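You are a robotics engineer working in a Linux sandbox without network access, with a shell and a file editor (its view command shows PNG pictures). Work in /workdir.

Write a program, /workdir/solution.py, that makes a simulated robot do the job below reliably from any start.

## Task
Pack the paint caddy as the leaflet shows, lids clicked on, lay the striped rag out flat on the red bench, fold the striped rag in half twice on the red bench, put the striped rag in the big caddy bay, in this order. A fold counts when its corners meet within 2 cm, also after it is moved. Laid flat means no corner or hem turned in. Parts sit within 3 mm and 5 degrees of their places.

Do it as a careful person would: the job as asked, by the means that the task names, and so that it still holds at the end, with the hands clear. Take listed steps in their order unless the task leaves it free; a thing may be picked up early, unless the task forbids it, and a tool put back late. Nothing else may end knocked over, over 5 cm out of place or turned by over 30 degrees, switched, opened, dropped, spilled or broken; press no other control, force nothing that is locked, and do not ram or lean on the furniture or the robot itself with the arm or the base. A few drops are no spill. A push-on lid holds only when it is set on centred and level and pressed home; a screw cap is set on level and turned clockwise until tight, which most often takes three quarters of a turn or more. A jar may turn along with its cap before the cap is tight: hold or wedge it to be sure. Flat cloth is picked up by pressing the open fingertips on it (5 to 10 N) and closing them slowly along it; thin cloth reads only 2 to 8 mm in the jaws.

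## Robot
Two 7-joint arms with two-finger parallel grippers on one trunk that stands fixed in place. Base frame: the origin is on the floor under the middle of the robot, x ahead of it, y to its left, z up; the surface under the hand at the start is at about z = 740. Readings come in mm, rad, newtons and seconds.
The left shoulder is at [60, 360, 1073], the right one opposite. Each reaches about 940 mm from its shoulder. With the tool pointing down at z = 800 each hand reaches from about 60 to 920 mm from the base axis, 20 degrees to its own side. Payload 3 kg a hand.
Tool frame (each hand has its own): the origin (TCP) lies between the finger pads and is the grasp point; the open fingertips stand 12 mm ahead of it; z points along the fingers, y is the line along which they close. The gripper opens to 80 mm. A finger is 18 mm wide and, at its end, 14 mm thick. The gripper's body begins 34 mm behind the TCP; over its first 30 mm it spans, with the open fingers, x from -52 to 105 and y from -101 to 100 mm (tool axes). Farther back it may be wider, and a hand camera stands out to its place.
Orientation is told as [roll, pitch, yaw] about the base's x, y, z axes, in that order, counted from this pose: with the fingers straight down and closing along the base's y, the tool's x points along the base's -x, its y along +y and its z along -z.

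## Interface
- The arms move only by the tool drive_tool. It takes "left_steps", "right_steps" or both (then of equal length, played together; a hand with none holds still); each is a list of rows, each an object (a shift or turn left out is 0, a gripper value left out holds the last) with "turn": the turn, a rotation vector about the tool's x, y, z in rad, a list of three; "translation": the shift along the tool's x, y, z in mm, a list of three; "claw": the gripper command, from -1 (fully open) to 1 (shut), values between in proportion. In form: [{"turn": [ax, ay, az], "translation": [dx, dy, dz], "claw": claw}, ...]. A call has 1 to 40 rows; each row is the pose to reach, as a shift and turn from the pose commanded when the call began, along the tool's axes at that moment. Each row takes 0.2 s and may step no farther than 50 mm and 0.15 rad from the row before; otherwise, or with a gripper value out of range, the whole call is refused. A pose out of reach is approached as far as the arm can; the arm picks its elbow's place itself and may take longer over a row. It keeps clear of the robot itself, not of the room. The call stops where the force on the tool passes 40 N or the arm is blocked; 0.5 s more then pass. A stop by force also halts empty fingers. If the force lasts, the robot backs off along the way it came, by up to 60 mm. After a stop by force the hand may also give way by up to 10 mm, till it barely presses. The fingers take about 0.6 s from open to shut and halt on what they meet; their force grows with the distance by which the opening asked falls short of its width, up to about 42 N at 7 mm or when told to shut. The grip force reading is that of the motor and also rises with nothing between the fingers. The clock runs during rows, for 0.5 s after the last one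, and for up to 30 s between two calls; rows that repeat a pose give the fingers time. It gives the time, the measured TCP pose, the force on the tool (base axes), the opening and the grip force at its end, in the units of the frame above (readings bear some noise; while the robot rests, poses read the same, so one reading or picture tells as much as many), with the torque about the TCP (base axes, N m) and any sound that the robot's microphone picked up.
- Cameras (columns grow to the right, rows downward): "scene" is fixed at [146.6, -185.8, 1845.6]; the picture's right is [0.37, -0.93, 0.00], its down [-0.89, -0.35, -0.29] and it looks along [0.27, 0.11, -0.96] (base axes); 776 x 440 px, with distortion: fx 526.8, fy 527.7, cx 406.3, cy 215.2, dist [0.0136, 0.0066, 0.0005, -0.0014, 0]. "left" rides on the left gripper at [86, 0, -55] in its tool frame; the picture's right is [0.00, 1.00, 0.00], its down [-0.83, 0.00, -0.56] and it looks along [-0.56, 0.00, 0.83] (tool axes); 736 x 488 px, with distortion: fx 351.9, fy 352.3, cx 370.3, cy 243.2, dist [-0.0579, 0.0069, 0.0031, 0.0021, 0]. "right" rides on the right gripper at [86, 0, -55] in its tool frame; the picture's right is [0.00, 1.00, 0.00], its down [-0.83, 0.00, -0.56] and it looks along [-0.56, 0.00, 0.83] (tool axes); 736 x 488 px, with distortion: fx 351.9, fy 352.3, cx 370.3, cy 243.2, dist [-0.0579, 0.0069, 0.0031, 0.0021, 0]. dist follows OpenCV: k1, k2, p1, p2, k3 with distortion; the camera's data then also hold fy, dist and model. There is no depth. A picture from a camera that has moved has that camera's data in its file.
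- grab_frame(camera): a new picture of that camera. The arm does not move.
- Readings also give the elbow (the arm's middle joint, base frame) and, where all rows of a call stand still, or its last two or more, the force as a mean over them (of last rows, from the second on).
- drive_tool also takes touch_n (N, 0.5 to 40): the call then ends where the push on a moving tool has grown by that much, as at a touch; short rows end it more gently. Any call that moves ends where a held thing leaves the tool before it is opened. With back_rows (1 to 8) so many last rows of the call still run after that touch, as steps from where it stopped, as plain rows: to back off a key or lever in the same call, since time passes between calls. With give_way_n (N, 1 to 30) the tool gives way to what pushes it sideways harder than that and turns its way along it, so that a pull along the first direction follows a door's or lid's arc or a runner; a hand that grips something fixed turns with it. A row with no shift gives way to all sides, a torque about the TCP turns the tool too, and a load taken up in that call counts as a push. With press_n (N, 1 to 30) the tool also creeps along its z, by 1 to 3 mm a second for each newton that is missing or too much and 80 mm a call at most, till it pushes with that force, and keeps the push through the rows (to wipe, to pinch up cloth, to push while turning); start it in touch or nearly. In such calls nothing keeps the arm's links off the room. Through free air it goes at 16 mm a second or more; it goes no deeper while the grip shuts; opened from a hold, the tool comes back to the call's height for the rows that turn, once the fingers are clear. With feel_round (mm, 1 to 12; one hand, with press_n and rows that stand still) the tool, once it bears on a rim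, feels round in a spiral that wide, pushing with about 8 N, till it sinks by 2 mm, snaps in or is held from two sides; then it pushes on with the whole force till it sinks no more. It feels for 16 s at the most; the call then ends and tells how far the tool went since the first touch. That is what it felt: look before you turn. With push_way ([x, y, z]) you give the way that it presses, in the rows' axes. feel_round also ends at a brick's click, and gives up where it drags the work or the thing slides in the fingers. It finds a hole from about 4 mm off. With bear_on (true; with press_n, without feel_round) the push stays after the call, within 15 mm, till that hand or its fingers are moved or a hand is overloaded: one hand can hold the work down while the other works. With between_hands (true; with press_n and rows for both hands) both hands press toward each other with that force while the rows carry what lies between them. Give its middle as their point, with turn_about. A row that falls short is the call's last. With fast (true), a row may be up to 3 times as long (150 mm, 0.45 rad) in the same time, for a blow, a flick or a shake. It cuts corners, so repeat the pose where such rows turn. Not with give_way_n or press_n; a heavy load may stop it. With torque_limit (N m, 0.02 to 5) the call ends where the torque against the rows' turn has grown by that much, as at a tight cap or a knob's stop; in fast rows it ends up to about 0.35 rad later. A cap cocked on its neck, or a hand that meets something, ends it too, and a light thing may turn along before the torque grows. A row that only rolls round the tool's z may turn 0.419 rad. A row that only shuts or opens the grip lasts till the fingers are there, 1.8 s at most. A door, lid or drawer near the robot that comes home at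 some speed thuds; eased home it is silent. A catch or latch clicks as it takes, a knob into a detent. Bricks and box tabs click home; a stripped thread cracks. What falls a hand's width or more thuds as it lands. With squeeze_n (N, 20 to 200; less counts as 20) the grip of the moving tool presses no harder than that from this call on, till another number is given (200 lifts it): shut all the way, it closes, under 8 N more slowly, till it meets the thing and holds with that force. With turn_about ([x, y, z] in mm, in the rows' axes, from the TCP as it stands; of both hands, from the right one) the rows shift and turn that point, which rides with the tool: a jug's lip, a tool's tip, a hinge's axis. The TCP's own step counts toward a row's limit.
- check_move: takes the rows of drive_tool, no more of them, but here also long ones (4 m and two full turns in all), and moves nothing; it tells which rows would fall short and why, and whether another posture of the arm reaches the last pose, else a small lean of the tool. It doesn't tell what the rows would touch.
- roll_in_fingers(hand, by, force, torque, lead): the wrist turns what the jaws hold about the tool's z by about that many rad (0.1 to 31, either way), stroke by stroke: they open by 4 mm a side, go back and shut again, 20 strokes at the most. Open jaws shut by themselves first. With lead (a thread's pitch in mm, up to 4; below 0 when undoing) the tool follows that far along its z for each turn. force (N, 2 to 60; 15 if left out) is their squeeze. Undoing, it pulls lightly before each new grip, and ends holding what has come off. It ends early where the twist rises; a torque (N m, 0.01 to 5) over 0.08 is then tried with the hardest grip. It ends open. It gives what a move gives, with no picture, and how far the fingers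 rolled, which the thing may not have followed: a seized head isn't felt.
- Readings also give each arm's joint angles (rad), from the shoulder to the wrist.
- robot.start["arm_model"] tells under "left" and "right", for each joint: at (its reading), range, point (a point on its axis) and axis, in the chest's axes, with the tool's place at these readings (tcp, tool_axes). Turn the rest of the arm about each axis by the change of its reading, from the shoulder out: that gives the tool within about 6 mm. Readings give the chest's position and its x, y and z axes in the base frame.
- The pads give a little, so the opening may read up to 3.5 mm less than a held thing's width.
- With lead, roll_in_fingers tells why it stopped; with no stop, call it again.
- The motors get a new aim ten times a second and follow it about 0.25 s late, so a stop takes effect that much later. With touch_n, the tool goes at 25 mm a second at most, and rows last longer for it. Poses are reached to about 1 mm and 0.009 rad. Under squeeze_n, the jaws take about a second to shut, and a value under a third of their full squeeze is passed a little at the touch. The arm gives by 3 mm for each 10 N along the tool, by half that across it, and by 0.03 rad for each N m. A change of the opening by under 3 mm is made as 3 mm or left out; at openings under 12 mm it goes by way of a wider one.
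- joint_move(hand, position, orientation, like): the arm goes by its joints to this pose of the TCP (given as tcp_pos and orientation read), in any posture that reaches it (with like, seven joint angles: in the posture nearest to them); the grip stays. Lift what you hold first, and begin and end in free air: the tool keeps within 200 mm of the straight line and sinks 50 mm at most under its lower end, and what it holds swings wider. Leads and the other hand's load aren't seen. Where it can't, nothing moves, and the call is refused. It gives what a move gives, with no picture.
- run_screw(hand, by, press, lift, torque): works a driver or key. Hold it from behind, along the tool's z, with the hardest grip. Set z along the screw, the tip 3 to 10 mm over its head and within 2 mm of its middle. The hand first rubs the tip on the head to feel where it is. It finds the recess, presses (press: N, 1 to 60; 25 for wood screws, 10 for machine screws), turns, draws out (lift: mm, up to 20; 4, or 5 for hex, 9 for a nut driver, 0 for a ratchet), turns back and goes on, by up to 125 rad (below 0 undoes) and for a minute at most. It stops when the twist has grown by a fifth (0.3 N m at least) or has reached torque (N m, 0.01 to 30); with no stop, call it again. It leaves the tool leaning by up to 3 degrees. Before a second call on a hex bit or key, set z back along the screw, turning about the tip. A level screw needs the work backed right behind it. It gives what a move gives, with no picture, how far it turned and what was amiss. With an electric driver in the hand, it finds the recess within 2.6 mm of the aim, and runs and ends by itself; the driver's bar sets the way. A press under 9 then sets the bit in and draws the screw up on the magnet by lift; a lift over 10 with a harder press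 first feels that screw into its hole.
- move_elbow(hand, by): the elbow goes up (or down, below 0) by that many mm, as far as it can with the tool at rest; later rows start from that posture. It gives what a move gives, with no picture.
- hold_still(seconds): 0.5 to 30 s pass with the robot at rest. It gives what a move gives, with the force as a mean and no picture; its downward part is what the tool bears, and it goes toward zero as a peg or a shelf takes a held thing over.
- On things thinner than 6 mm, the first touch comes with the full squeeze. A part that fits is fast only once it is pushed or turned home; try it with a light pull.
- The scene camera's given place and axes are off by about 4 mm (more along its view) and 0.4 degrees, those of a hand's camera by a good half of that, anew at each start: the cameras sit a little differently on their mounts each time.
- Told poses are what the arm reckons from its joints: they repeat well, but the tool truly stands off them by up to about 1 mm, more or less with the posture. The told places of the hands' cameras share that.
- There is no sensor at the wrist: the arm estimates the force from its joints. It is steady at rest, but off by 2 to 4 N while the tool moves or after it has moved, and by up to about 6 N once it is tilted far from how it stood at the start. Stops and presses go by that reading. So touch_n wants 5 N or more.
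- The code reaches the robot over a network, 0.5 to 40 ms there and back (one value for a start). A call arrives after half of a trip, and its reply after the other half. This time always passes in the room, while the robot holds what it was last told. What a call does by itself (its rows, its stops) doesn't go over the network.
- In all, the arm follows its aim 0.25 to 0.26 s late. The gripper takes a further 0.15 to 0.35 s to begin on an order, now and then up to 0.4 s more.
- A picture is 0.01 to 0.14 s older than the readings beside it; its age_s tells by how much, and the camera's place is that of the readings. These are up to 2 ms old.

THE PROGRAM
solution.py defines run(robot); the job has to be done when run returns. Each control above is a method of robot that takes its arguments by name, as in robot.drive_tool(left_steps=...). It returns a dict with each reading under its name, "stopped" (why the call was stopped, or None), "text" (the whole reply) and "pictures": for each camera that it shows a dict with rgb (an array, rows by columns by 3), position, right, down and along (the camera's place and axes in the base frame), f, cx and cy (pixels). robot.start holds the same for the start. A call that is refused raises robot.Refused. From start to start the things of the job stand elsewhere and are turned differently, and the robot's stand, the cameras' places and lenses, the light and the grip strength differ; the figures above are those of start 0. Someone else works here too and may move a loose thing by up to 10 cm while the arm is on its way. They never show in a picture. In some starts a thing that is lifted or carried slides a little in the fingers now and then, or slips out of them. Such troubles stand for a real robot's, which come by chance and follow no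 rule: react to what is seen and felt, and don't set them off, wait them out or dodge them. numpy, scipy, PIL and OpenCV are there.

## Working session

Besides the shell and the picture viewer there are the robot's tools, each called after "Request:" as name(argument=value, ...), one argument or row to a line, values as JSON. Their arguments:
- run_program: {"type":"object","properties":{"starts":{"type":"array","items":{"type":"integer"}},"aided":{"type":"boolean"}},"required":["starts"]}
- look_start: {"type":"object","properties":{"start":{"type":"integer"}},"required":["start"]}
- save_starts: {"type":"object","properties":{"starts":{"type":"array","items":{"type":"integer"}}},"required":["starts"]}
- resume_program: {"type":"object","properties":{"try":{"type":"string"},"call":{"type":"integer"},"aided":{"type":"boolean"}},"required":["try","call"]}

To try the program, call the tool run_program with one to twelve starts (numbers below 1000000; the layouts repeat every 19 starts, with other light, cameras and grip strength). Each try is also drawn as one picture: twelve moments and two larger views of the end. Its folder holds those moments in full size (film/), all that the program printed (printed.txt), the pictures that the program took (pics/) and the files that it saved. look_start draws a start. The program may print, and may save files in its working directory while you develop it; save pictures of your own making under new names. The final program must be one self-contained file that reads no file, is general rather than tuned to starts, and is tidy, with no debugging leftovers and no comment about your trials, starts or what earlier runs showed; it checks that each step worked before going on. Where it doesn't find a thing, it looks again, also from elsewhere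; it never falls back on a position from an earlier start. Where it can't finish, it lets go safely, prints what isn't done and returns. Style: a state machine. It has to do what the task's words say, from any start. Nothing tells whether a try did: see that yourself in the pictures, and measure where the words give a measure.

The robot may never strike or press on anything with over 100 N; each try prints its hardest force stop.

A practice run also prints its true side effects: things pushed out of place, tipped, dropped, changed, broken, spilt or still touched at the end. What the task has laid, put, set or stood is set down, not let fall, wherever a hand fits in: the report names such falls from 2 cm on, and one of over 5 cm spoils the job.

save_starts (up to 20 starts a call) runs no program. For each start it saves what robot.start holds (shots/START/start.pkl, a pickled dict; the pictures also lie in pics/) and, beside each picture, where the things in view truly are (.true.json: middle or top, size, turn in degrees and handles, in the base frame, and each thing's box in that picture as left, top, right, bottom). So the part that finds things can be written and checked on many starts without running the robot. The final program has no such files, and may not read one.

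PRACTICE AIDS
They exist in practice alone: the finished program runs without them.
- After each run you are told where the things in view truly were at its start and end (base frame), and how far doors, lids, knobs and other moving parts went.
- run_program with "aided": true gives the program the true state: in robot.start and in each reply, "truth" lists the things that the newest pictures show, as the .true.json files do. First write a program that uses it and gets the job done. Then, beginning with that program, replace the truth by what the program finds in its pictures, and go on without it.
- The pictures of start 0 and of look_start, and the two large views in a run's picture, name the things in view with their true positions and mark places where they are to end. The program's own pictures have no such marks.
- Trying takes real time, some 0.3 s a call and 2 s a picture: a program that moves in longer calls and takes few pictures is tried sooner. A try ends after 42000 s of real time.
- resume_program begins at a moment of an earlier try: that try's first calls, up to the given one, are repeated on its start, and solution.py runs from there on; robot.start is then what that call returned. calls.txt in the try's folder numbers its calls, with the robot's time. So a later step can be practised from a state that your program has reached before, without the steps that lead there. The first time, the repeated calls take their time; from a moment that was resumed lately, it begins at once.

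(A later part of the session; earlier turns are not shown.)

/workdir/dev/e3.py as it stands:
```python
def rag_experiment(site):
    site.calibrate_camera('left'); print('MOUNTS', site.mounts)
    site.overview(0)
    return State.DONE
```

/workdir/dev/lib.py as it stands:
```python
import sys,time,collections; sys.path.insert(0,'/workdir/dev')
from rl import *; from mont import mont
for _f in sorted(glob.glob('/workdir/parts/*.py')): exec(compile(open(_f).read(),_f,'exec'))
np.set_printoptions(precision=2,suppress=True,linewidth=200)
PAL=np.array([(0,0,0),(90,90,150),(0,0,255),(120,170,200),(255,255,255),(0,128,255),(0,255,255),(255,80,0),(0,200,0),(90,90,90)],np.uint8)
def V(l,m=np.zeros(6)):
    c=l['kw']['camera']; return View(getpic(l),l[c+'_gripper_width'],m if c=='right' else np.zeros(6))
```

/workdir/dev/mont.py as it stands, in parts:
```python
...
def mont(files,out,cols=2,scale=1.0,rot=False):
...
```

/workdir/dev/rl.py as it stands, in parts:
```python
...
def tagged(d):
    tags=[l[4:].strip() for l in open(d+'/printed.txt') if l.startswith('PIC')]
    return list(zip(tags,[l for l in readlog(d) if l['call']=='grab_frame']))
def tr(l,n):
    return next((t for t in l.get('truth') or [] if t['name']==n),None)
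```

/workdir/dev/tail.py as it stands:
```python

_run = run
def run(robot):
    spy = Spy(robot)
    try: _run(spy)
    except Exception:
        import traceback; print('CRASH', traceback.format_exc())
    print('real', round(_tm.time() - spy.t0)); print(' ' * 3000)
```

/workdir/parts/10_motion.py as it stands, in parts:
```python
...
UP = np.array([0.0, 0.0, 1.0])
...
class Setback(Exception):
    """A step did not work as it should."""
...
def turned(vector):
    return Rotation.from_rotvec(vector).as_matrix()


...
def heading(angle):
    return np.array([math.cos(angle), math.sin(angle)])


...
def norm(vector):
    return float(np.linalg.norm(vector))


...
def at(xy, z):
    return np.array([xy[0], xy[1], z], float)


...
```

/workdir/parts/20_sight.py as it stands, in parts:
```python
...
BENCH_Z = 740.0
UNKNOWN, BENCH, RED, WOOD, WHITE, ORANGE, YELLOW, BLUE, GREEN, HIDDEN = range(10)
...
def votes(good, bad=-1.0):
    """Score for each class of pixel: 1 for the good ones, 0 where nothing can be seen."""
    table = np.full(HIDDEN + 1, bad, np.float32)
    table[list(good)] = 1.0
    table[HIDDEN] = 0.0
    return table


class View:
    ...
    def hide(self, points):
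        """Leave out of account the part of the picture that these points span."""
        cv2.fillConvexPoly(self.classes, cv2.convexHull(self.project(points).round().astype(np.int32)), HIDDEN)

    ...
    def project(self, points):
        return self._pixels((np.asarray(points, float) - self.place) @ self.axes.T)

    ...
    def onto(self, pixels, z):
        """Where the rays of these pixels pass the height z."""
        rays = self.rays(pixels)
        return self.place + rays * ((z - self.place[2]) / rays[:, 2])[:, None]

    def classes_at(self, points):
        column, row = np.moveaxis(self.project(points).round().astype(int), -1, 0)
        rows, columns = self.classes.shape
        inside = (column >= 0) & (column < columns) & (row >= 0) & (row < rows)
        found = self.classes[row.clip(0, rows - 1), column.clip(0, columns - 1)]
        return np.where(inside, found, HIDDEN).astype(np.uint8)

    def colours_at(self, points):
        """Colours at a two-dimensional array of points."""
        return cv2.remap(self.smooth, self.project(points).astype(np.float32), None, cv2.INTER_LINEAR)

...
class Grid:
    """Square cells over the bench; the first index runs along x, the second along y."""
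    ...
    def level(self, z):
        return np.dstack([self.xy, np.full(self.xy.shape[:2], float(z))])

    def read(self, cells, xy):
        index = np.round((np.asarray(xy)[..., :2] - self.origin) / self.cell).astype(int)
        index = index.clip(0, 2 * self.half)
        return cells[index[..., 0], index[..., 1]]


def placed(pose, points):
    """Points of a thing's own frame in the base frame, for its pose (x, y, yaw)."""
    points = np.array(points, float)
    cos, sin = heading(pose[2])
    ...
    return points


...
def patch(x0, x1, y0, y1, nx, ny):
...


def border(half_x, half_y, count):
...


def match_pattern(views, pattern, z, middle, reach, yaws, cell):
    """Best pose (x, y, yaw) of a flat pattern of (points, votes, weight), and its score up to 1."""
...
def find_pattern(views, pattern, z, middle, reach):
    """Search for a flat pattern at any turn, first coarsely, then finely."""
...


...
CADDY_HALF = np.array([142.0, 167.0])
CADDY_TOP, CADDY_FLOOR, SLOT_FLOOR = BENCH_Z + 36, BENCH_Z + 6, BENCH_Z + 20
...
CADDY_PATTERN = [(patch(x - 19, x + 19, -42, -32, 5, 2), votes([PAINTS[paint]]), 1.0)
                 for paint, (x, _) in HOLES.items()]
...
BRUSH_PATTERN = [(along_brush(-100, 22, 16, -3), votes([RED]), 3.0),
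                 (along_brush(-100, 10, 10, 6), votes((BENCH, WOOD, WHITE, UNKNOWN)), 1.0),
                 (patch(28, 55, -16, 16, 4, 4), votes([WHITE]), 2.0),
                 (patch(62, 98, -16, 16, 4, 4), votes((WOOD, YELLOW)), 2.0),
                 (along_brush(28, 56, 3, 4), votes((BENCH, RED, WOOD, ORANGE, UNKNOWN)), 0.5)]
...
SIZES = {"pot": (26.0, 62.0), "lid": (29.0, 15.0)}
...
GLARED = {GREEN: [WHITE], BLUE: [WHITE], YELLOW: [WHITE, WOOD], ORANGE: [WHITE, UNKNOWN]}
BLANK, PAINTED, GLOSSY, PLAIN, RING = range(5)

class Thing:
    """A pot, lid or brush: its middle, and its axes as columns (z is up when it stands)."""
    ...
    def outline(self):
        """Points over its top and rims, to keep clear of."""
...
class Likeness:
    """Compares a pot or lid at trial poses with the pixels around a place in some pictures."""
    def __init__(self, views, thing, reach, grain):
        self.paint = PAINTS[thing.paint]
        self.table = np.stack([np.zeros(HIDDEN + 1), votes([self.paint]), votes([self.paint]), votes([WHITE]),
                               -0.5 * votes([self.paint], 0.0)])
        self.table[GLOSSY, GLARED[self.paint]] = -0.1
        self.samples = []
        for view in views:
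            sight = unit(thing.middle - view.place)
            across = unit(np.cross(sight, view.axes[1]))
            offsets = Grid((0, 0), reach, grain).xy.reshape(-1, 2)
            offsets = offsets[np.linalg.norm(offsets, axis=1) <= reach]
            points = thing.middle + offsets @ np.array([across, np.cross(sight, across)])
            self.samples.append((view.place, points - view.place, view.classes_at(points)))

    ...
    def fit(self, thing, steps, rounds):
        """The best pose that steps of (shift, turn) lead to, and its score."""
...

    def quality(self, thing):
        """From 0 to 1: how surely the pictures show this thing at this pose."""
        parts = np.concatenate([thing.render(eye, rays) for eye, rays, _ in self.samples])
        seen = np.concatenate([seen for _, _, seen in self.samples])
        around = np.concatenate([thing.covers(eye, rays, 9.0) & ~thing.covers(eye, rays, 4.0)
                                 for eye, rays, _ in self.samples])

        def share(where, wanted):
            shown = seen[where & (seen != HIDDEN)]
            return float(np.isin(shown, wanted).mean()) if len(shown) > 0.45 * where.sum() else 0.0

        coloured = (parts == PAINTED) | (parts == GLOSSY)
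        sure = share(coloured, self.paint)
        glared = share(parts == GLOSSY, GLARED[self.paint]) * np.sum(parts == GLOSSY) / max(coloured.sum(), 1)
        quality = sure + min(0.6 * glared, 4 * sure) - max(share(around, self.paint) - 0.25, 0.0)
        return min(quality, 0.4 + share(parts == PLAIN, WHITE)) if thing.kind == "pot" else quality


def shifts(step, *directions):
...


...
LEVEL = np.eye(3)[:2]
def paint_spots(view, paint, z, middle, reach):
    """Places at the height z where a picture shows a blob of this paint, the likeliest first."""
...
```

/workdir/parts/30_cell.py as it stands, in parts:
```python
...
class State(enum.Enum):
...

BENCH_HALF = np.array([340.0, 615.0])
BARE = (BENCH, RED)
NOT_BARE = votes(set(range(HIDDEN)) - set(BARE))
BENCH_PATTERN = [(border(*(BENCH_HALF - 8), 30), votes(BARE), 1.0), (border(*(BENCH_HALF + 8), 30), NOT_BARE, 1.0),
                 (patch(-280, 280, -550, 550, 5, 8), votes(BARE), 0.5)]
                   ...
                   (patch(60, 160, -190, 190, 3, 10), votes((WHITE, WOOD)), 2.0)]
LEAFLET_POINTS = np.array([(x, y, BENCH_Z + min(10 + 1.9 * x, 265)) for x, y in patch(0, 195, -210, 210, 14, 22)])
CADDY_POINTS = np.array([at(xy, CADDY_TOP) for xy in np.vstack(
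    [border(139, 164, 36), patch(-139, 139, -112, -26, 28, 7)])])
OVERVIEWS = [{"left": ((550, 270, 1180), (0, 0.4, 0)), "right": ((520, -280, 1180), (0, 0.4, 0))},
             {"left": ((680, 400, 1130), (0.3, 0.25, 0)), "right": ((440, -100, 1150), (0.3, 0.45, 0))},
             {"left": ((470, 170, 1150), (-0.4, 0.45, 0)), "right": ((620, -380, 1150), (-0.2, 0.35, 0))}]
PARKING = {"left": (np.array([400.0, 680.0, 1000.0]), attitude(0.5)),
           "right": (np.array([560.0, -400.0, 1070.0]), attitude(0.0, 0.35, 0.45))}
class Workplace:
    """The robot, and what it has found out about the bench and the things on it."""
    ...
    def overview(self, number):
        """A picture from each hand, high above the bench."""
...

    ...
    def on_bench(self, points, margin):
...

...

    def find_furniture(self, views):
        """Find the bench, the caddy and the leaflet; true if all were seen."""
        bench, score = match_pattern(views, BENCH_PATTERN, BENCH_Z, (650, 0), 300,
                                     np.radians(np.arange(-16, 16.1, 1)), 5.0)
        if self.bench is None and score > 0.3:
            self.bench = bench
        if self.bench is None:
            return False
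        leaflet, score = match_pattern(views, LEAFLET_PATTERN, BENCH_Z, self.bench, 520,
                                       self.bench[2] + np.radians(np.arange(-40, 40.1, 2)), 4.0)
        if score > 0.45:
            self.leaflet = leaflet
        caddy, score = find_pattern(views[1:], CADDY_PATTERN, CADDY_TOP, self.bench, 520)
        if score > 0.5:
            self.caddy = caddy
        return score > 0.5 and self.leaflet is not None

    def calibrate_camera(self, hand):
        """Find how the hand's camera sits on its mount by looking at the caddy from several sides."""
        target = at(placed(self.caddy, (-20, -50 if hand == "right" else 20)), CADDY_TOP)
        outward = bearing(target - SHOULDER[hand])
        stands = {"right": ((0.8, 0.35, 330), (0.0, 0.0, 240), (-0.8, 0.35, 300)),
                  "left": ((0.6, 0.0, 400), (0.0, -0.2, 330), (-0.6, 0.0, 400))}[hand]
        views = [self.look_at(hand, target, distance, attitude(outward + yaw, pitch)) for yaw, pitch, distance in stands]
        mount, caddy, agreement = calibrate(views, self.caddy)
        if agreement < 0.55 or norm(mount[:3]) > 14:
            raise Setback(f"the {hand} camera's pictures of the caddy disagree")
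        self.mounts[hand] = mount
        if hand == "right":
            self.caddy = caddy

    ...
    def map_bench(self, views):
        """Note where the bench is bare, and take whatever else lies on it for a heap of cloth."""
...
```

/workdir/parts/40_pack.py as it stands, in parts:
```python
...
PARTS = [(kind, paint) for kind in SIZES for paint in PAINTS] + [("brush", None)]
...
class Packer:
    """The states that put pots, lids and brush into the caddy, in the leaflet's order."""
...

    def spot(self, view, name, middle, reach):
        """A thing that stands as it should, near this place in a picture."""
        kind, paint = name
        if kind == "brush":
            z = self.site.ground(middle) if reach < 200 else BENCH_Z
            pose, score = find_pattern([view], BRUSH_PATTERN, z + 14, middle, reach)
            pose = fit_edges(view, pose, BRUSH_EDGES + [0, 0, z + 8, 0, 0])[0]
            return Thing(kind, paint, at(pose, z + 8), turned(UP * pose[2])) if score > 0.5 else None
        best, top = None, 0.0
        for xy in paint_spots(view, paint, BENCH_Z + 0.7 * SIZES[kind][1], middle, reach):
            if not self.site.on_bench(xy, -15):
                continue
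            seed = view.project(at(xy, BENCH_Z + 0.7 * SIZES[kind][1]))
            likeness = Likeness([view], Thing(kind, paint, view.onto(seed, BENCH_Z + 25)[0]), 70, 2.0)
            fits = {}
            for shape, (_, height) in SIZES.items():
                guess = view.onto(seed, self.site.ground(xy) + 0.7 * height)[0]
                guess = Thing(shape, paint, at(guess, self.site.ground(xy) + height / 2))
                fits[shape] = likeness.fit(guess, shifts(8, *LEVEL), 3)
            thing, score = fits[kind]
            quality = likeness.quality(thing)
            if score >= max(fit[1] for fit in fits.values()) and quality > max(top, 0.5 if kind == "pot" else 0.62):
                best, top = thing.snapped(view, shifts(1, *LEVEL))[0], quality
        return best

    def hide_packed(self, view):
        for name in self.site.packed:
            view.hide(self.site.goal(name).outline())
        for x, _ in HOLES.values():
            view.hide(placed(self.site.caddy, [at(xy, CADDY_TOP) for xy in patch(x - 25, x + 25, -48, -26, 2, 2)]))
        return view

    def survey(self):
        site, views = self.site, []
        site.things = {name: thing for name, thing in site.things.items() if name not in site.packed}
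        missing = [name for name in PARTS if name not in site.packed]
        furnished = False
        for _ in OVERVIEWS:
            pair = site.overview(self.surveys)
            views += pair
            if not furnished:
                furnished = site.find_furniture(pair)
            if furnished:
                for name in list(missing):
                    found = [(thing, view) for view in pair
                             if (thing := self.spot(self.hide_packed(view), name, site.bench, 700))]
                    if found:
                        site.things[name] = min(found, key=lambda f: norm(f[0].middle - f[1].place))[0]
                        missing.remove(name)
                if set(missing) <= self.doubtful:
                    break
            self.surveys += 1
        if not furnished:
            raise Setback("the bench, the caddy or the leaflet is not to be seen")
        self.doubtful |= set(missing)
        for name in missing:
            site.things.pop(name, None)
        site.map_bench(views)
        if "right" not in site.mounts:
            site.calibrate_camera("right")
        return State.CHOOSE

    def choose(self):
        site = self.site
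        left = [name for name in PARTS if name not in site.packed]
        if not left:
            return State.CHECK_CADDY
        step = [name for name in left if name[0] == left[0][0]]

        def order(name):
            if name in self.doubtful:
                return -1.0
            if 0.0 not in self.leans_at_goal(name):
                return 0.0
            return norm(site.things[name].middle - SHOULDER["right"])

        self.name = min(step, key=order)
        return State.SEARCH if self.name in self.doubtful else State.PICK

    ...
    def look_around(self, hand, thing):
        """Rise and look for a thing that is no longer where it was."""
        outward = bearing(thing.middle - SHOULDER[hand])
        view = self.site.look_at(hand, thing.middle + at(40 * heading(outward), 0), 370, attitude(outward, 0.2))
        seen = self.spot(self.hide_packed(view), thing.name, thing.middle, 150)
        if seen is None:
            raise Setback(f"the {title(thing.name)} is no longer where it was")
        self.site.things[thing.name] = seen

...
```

View /workdir/view/a.png

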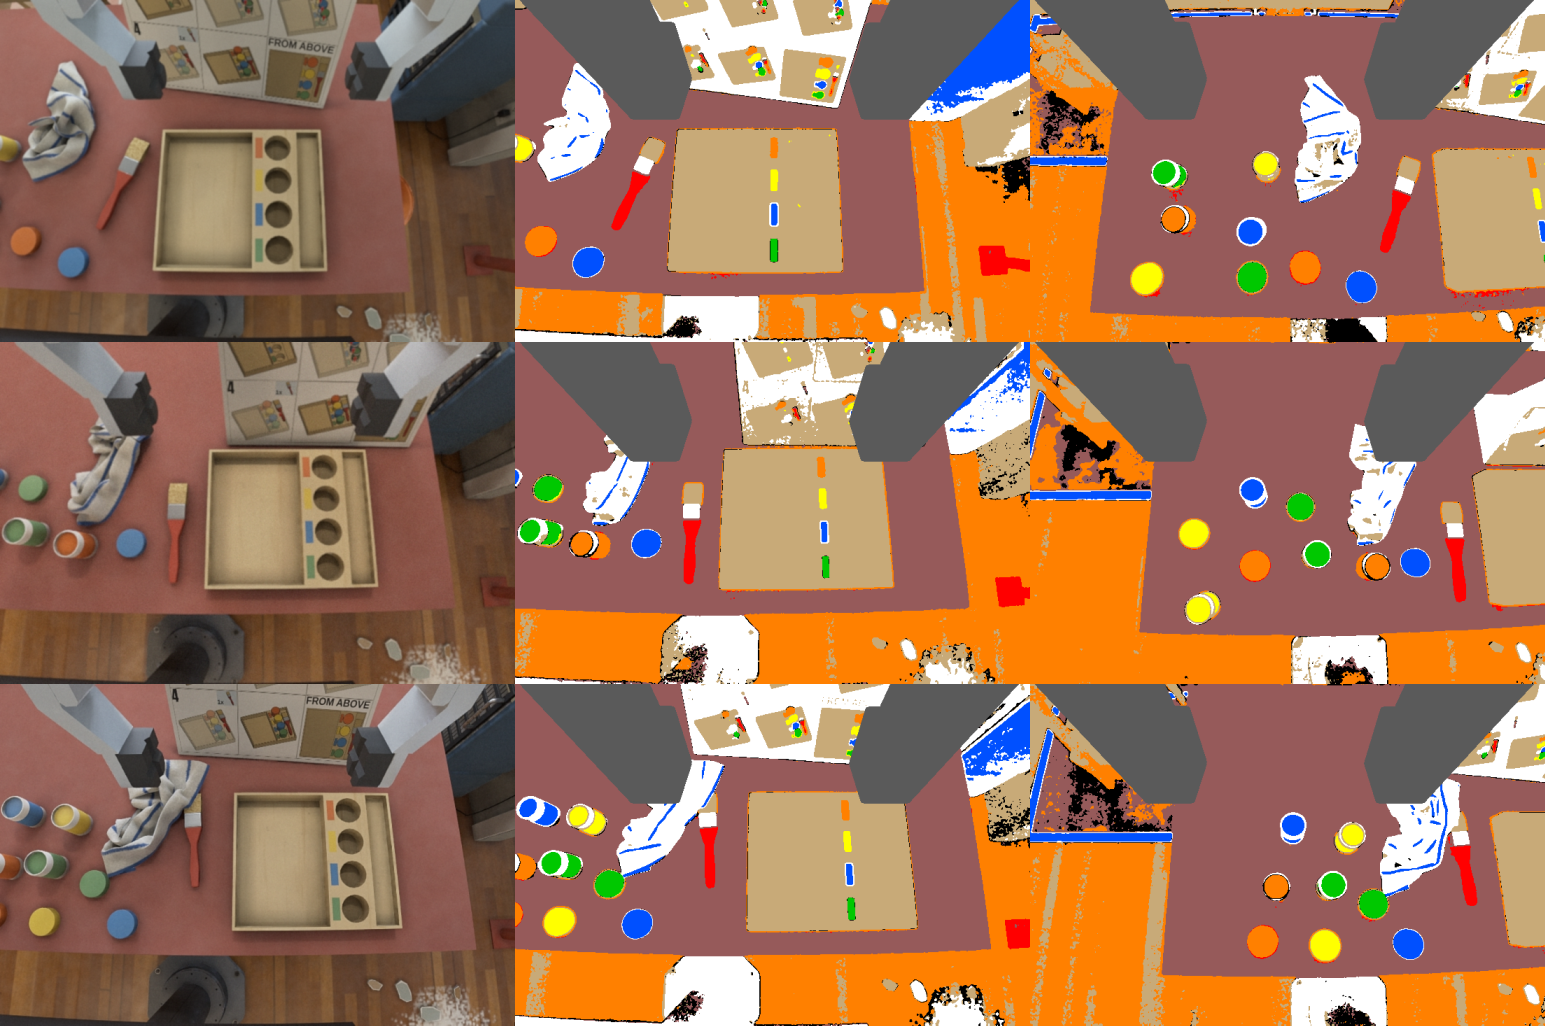

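```bash
cd /workdir && python3 - <<'EOF'
import re
p='/workdir/parts/30_cell.py'; s=open(p).read()
a=s.index("BENCH_PATTERN = "); b=s.index("LEAFLET_POINTS = ")
s=s[:a]+'''BENCH_PATTERN = [(border(*(BENCH_HALF + gap), 30), votes(BARE) if gap < 0 else NOT_BARE, 1.0) for gap in (-14, -4, 4, 14)]
# The leaflet's frame: the origin is the middle of its lower edge, and it leans back along x.
PAPER = votes((WHITE, WOOD))
LEAFLET_PATTERN = [(patch(4, 16, -204, 204, 2, 24), PAPER, 3.0), (patch(60, 180, -200, 200, 3, 10), PAPER, 2.0),
                   (patch(-14, -5, -204, 204, 2, 24), votes(BARE), 3.0),
                   (patch(4, 60, -218, 218, 5, 2), votes(BARE), 1.5)]
'''+s[b:]
a=s.index("    def find_furniture"); b=s.index("    def calibrate_camera")
s=s[:a]+'''    def find_furniture(self, views):
        """Find the bench, the caddy and the leaflet, and blank out the last two; true if all are known."""
        if self.bench is None:
            bench, score = match_pattern(views, BENCH_PATTERN, BENCH_Z, (650, 0), 300,
                                         np.radians(np.arange(-16, 16.1, 1)), 4.0)
            if score < 0.2:
                return False
            self.bench = bench
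        caddy, score = find_pattern(views[1:], CADDY_PATTERN, CADDY_TOP, self.bench, 520)
        if score < 0.5:
            return False
        self.caddy = caddy
        for view in views:
            view.hide(placed(caddy, [at(xy, z) for xy in border(*CADDY_HALF, 6) for z in (BENCH_Z, CADDY_TOP)]))
        leaflet, score = match_pattern(views, LEAFLET_PATTERN, BENCH_Z, self.bench, 520,
                                       self.bench[2] + np.radians(np.arange(-40, 40.1, 2)), 4.0)
        if score > 0.4 and self.on_bench(placed(leaflet, (100, 0)), 60):
            self.leaflet = leaflet
        for view in views if self.leaflet is not None else ():
            view.hide(placed(self.leaflet, np.vstack([LEAFLET_POINTS, np.minimum(LEAFLET_POINTS, BENCH_Z)])))
        return self.leaflet is not None

'''+s[b:]
open(p,'w').write(s)
EOF
cat > dev/t_survey.py <<'EOF'
exec(open('/workdir/dev/lib.py').read())
class R: pass
ims=[]
for s in (19,21,28,31,34,35):
    T=tagged(f'runs/004_start{s}')
    ls={l['kw']['camera']:l for t,l in T[:2]}
    r=R(); r.start=ls['left']
    site=Workplace(r); site.mounts['right']=np.zeros(6)
    keep=[]
    def ov(n):
        keep[:]=[V(ls['left']),V(ls['right'])]; return list(keep)
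    site.overview=ov
    p=Packer(site); t=time.time()
    try: p.survey()
    except Setback as e: print(s,'SETBACK',e); continue
    lf=tr(ls['left'],'leaflet')
    print(s,round(time.time()-t,1),'bench',site.bench[:2]-tr(ls['left'],'red bench')['top'][:2],'leaflet',placed(site.leaflet,(96,0))-lf['centre'][:2],round(math.degrees(site.leaflet[2])),lf.get('yaw'),'doubt',p.doubtful,'clutter',site.clutter[:,:2].min(0),site.clutter[:,:2].max(0))
    print('   ',[round(norm(th.middle-tr(ls['left'],{'pot':f'{n[1]} sample pot','lid':f'{n[1]} pot lid','brush':'paint brush'}[n[0]] if n[0]!='brush' else next(t['name'] for t in ls['left']['truth'] if 'brush' in t['name']))['centre'])) for n,th in site.things.items()])
EOF
python3 dev/t_survey.py
```

```text
19 1.7 bench [-12. -13.] leaflet [-0.06 16.35] 2 -88.0 doubt set() clutter [404. -32.] [676. 112.]
    [1, 1, 3, 1, 2, 2, 2, 3, 1]
21 1.8 bench [-6.  3.] leaflet [  1.07 -13.36] -8 -98.0 doubt {('pot', 'yellow')} clutter [ 508. -520.] [940. 224.]
    [0, 0, 0, 1, 1, 1, 1, 1]
28 SETBACK the bench, the caddy or the leaflet is not to be seen
31 1.8 bench [ -8. -11.] leaflet [ 1.77 14.3 ] -4 -94.0 doubt set() clutter [ 484. -168.] [756.  40.]
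    [1, 1, 2, 2, 1, 1, 1, 2, 2]
34 1.6 bench [-8.  5.] leaflet [ 2.77 -7.3 ] 4 -86.0 doubt set() clutter [604. 104.] [884. 264.]
    [4, 6, 3, 5, 4, 4, 4, 4, 4]
35 2.0 bench [-10. -15.] leaflet [ 7.54 18.33] -10 -99.0 doubt {('pot', 'yellow')} clutter [572. -64.] [700.  88.]
    [1, 1, 2, 1, 1, 2, 1, 2]
```

```bash
cd /workdir && sed -i 's/BENCH_HALF = np.array(\[340.0, 615.0\])/BENCH_HALF = np.array([350.0, 625.0])/' parts/30_cell.py && cat > dev/t2.py <<'EOF'
exec(open('/workdir/dev/lib.py').read())
ims=[]
for s in (21,28,35):
    T=tagged(f'runs/004_start{s}')
    for t,l in T[:2]:
        v=V(l); lf=tr(l,'leaflet'); yaw=math.radians(lf['yaw']+90)
        pose=np.array([*(np.array(lf['centre'][:2])-96*heading(yaw)),yaw])
        g=Grid(pose[:2]+(60,0),300,1.5); im=(v.colours_at(g.level(740))*255).astype(np.uint8)[:,:,::-1].copy()
        for pts,tab,w in LEAFLET_PATTERN:
            P=placed(pose,pts); c=v.classes_at(np.column_stack([P,np.full(len(P),740)]))
            print(s,l['kw']['camera'],np.round(tab[c].mean(),2),end='; ')
            for q in (P-g.origin)/g.cell: cv2.circle(im,(int(q[1]),int(q[0])),1,(0,255,0),-1)
        ims.append(im[::-1,::-1]); 
        y=Thing('pot','yellow',tr(l,'yellow sample pot')['centre']); L=Likeness([v],y,70,2.0)
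        lid=L.fit(Thing('lid','yellow',at(v.onto(v.project(y.middle+UP*20),755)[0],747.5)),shifts(8,*LEVEL),3)
        print(lf['size'],'pot q',round(L.quality(y),2),L.score(y),'lid',lid[1],L.quality(lid[0]))
mont(ims,'view/a.png',3,1.2)
EOF
python3 dev/t2.py
```

```text
21 left 0.48; 21 left 0.37; 21 left 0.69; 21 left 0.0; [420.0, 193.0, 265.0] pot q 0.61 276.3 lid 362.8 0.826813880126183
21 right 0.62; 21 right 0.7; 21 right 0.83; 21 right 0.1; [420.0, 193.0, 265.0] pot q 0.4 213.5 lid 254.4 0.8675078864353313
28 left 0.42; 28 left 0.43; 28 left 0.06; 28 left 0.5; [420.0, 193.0, 265.0] pot q 0.86 402.1 lid 395.70000000000005 0.8577287066246057
28 right 0.62; 28 right 0.63; 28 right -0.44; 28 right 0.6; [420.0, 193.0, 265.0] pot q 0.0 0.0 lid 0.0 0.0
35 left 0.02; 35 left 0.3; 35 left 0.48; 35 left 0.0; [420.0, 193.0, 265.0] pot q 0.71 341.2 lid 353.6 0.8258899676375404
35 right 0.33; 35 right 0.6; 35 right 0.71; 35 right 0.1; [420.0, 193.0, 265.0] pot q 0.4 277.0 lid 224.10000000000002 0.8412388871744639
```

View /workdir/view/a.png

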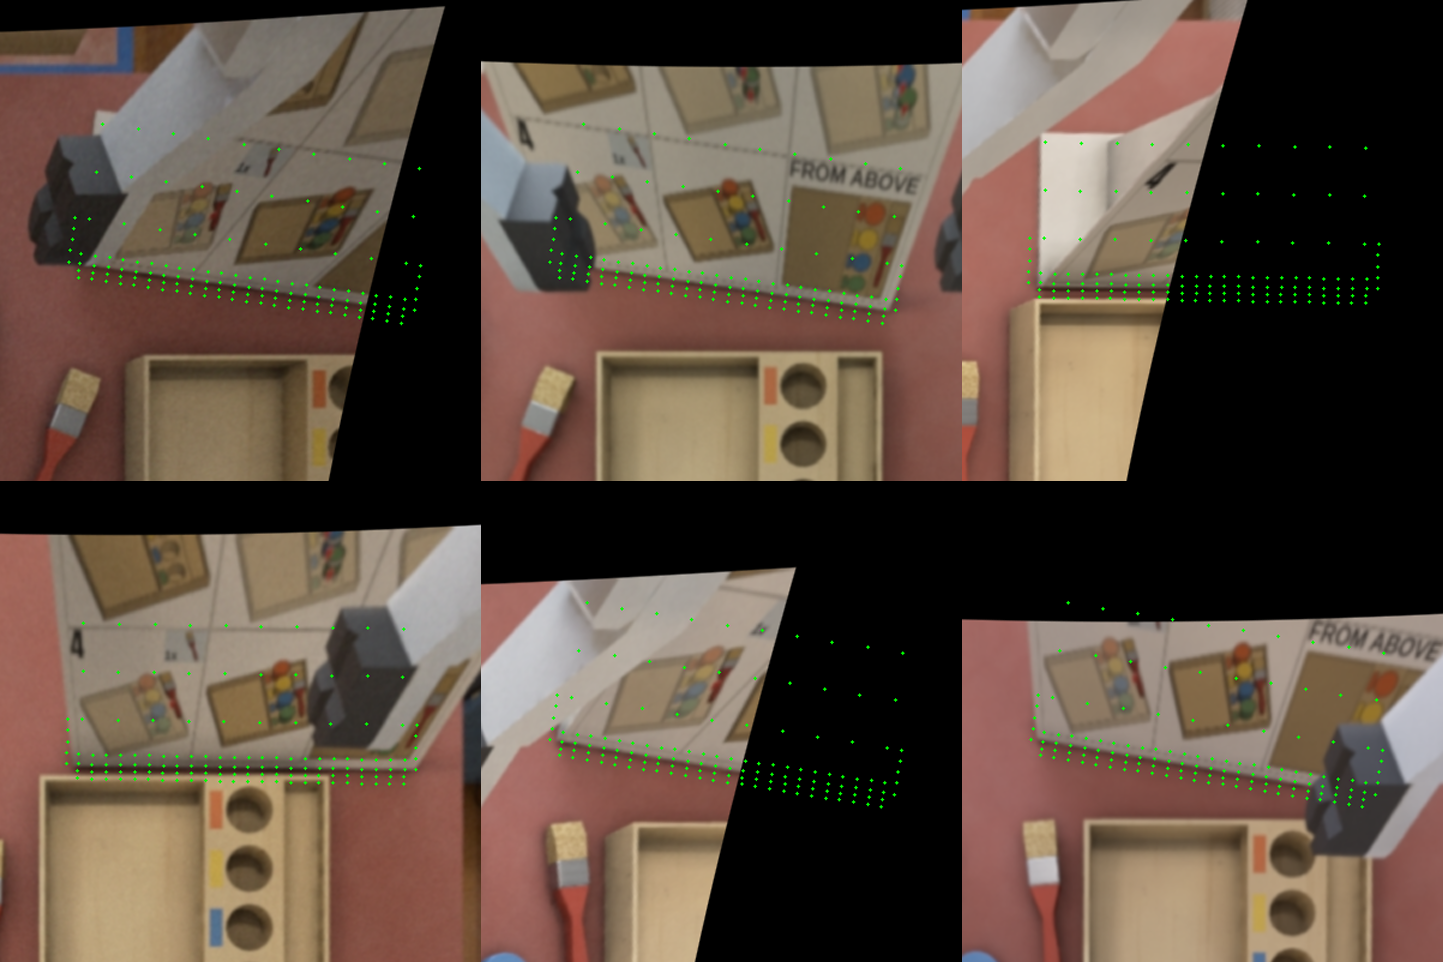

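```bash
cd /workdir && python3 - <<'EOF'
p='/workdir/parts/20_sight.py'; s=open(p).read()
s=s.replace('''        self.table = np.stack([np.zeros(HIDDEN + 1), votes([self.paint]), votes([self.paint]), votes([WHITE]),
                               -0.5 * votes([self.paint], 0.0)])
        self.table[GLOSSY, GLARED[self.paint]] = -0.1
''','''        self.table = np.stack([np.zeros(HIDDEN + 1), votes([self.paint]), votes([self.paint]), votes([WHITE]),
                               -0.5 * votes([self.paint], 0.0)])
        self.table[GLOSSY, GLARED[self.paint]] = -0.1
        self.table[PLAIN, TINTED[self.paint]] = 0.5
        self.table[PAINTED, WOOD] = 0.0 if self.paint == YELLOW else -1.0
''')
s=s.replace('''BLANK, PAINTED,''','''TINTED = {GREEN: [], BLUE: [], YELLOW: [WOOD, UNKNOWN], ORANGE: [WOOD, UNKNOWN]}
BLANK, PAINTED,''',1)
s=s.replace("0.4 + share(parts == PLAIN, WHITE)) if thing","0.4 + share(parts == PLAIN, [WHITE] + TINTED[self.paint])) if thing")
s=s.replace('''        return min(quality, 0.4 + share(parts == PLAIN, [WHITE] + TINTED[self.paint])) if thing.kind == "pot" else quality''','''        rim = share(parts == PLAIN, [WHITE] + TINTED[self.paint])
        return min(quality, 0.4 + rim) if thing.kind == "pot" else quality''')
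open(p,'w').write(s)

p='/workdir/parts/40_pack.py'; s=open(p).read()
a=s.index("    def spot("); b=s.index("    def hide_packed")
s=s[:a]+'''    def spot(self, views, name, middle, reach):
        """A thing that stands as it should, near this place in some pictures."""
        kind, paint = name
        if kind == "brush":
            z = self.site.ground(middle) if reach < 200 else BENCH_Z
            pose, score = find_pattern(views, BRUSH_PATTERN, z + 14, middle, reach)
            return Thing(kind, paint, at(pose, z + 8), turned(UP * pose[2])) if score > 0.45 else None
        best, top, z = None, 0.5 if kind == "pot" else 0.62, BENCH_Z + 0.7 * SIZES[kind][1]
        for view, xy in [(view, xy) for view in views for xy in paint_spots(view, paint, z, middle, reach)]:
            if not self.site.on_bench(xy, -10) or best and norm(best.middle[:2] - xy) < 25:
                continue
            fits, ground = {}, self.site.ground(xy)
            for shape, (_, height) in SIZES.items():
                guess = view.onto(view.project(at(xy, z)), ground + 0.7 * height)[0]
                guess = Thing(shape, paint, at(guess, ground + height / 2))
                whole = [v for v in views if v is view or (v.classes_at(guess.outline()) != HIDDEN).mean() > 0.9]
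                likeness = Likeness(whole, guess, 66, 2.0)
                thing, score = likeness.fit(guess, shifts(8, *LEVEL), 4)
                fits[shape] = score / len(whole), likeness.quality(thing), thing
            score, quality, thing = fits[kind]
            if score >= max(fit[0] for fit in fits.values()) and quality > top:
                best, top = thing, quality
        return best

'''+s[b:]
a=s.index("    def survey("); b=s.index("    def choose")
s=s[:a]+'''    def survey(self):
        site = self.site
        views = site.overview(self.surveys) + site.overview(self.surveys + 1)
        self.surveys += 2
        if not site.find_furniture(views):
            raise Setback("the bench, the caddy or the leaflet is not to be seen")
        wanted = [name for name in PARTS if name not in site.packed]
        site.things = {name: thing for name in wanted if (thing := self.spot(views, name, site.bench, 700))}
        self.doubtful |= set(wanted) - set(site.things)
        site.map_bench(views)
        if "right" not in site.mounts:
            site.calibrate_camera("right")
        return State.CHOOSE

'''+s[b:]
s=s.replace("seen = self.spot(self.hide_packed(view), thing.name, thing.middle, 150)","seen = self.spot([self.hide_packed(view)], thing.name, thing.middle, 150)")
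open(p,'w').write(s)

p='/workdir/parts/30_cell.py'; s=open(p).read()
s=s.replace("find_pattern(views[1:], CADDY_PATTERN","find_pattern(views[1::2], CADDY_PATTERN")
s=s.replace("if score > 0.4 and self.on_bench(placed(leaflet","if score > 0.3 and self.on_bench(placed(leaflet")
a=s.index("OVERVIEWS = "); b=s.index("PARKING = ")
s=s[:a]+'''OVERVIEWS = [{"left": ((590, 150, 1190), (0, 0.75, 0)), "right": ((600, -380, 1190), (0, 0.8, 0))},
             {"left": ((570, 360, 1180), (0, 0.4, 0)), "right": ((510, -220, 1180), (0, 0.4, 0))},
             {"left": ((680, 450, 1130), (-0.3, 0.55, 0)), "right": ((460, -80, 1150), (0.3, 0.6, 0))}]
'''+s[b:]
open(p,'w').write(s)
EOF
python3 dev/t_survey.py
```

```text
19 3.6 bench [ 4. -5.] leaflet [-0.13 18.02] 3 -88.0 doubt set() clutter [404. -32.] [676. 112.]
    [1, 2, 2, 1, 2, 2, 1, 2, 1]
21 2.9 bench [-2. -1.] leaflet [  1.07 -13.36] -8 -98.0 doubt set() clutter [508.  88.] [796. 224.]
    [0, 0, 0, 0, 1, 2, 2, 2, 1]
28 3.4 bench [-4. -5.] leaflet [-12.93   2.64] -8 -91.0 doubt set() clutter [500. -40.] [780. 112.]
    [0, 2, 2, 1, 0, 1, 2, 1, 1]
31 4.2 bench [ 0. -3.] leaflet [ 1.77 14.3 ] -4 -94.0 doubt set() clutter [ 484. -168.] [756.  40.]
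    [1, 2, 1, 2, 2, 1, 1, 2, 1]
34 3.2 bench [0. 1.] leaflet [ 2.77 -7.3 ] 4 -86.0 doubt set() clutter [604. 104.] [884. 264.]
    [4, 5, 2, 5, 4, 2, 5, 4, 3]
35 4.3 bench [-2. -3.] leaflet [ 7.54 18.33] -10 -99.0 doubt set() clutter [572. -64.] [700.  88.]
    [0, 0, 1, 0, 1, 1, 1, 1, 1]
```

```bash
cd /workdir && cat > dev/build.sh <<'EOF'
#!/bin/bash
cd /workdir; cat parts/*.py dev/spy.py "$@" dev/tail.py > solution.py; python3 -c "import ast;ast.parse(open('/workdir/solution.py').read())" && wc -l solution.py
EOF
chmod +x dev/build.sh; dev/build.sh dev/e3.py
```

```text
1550 solution.py
```

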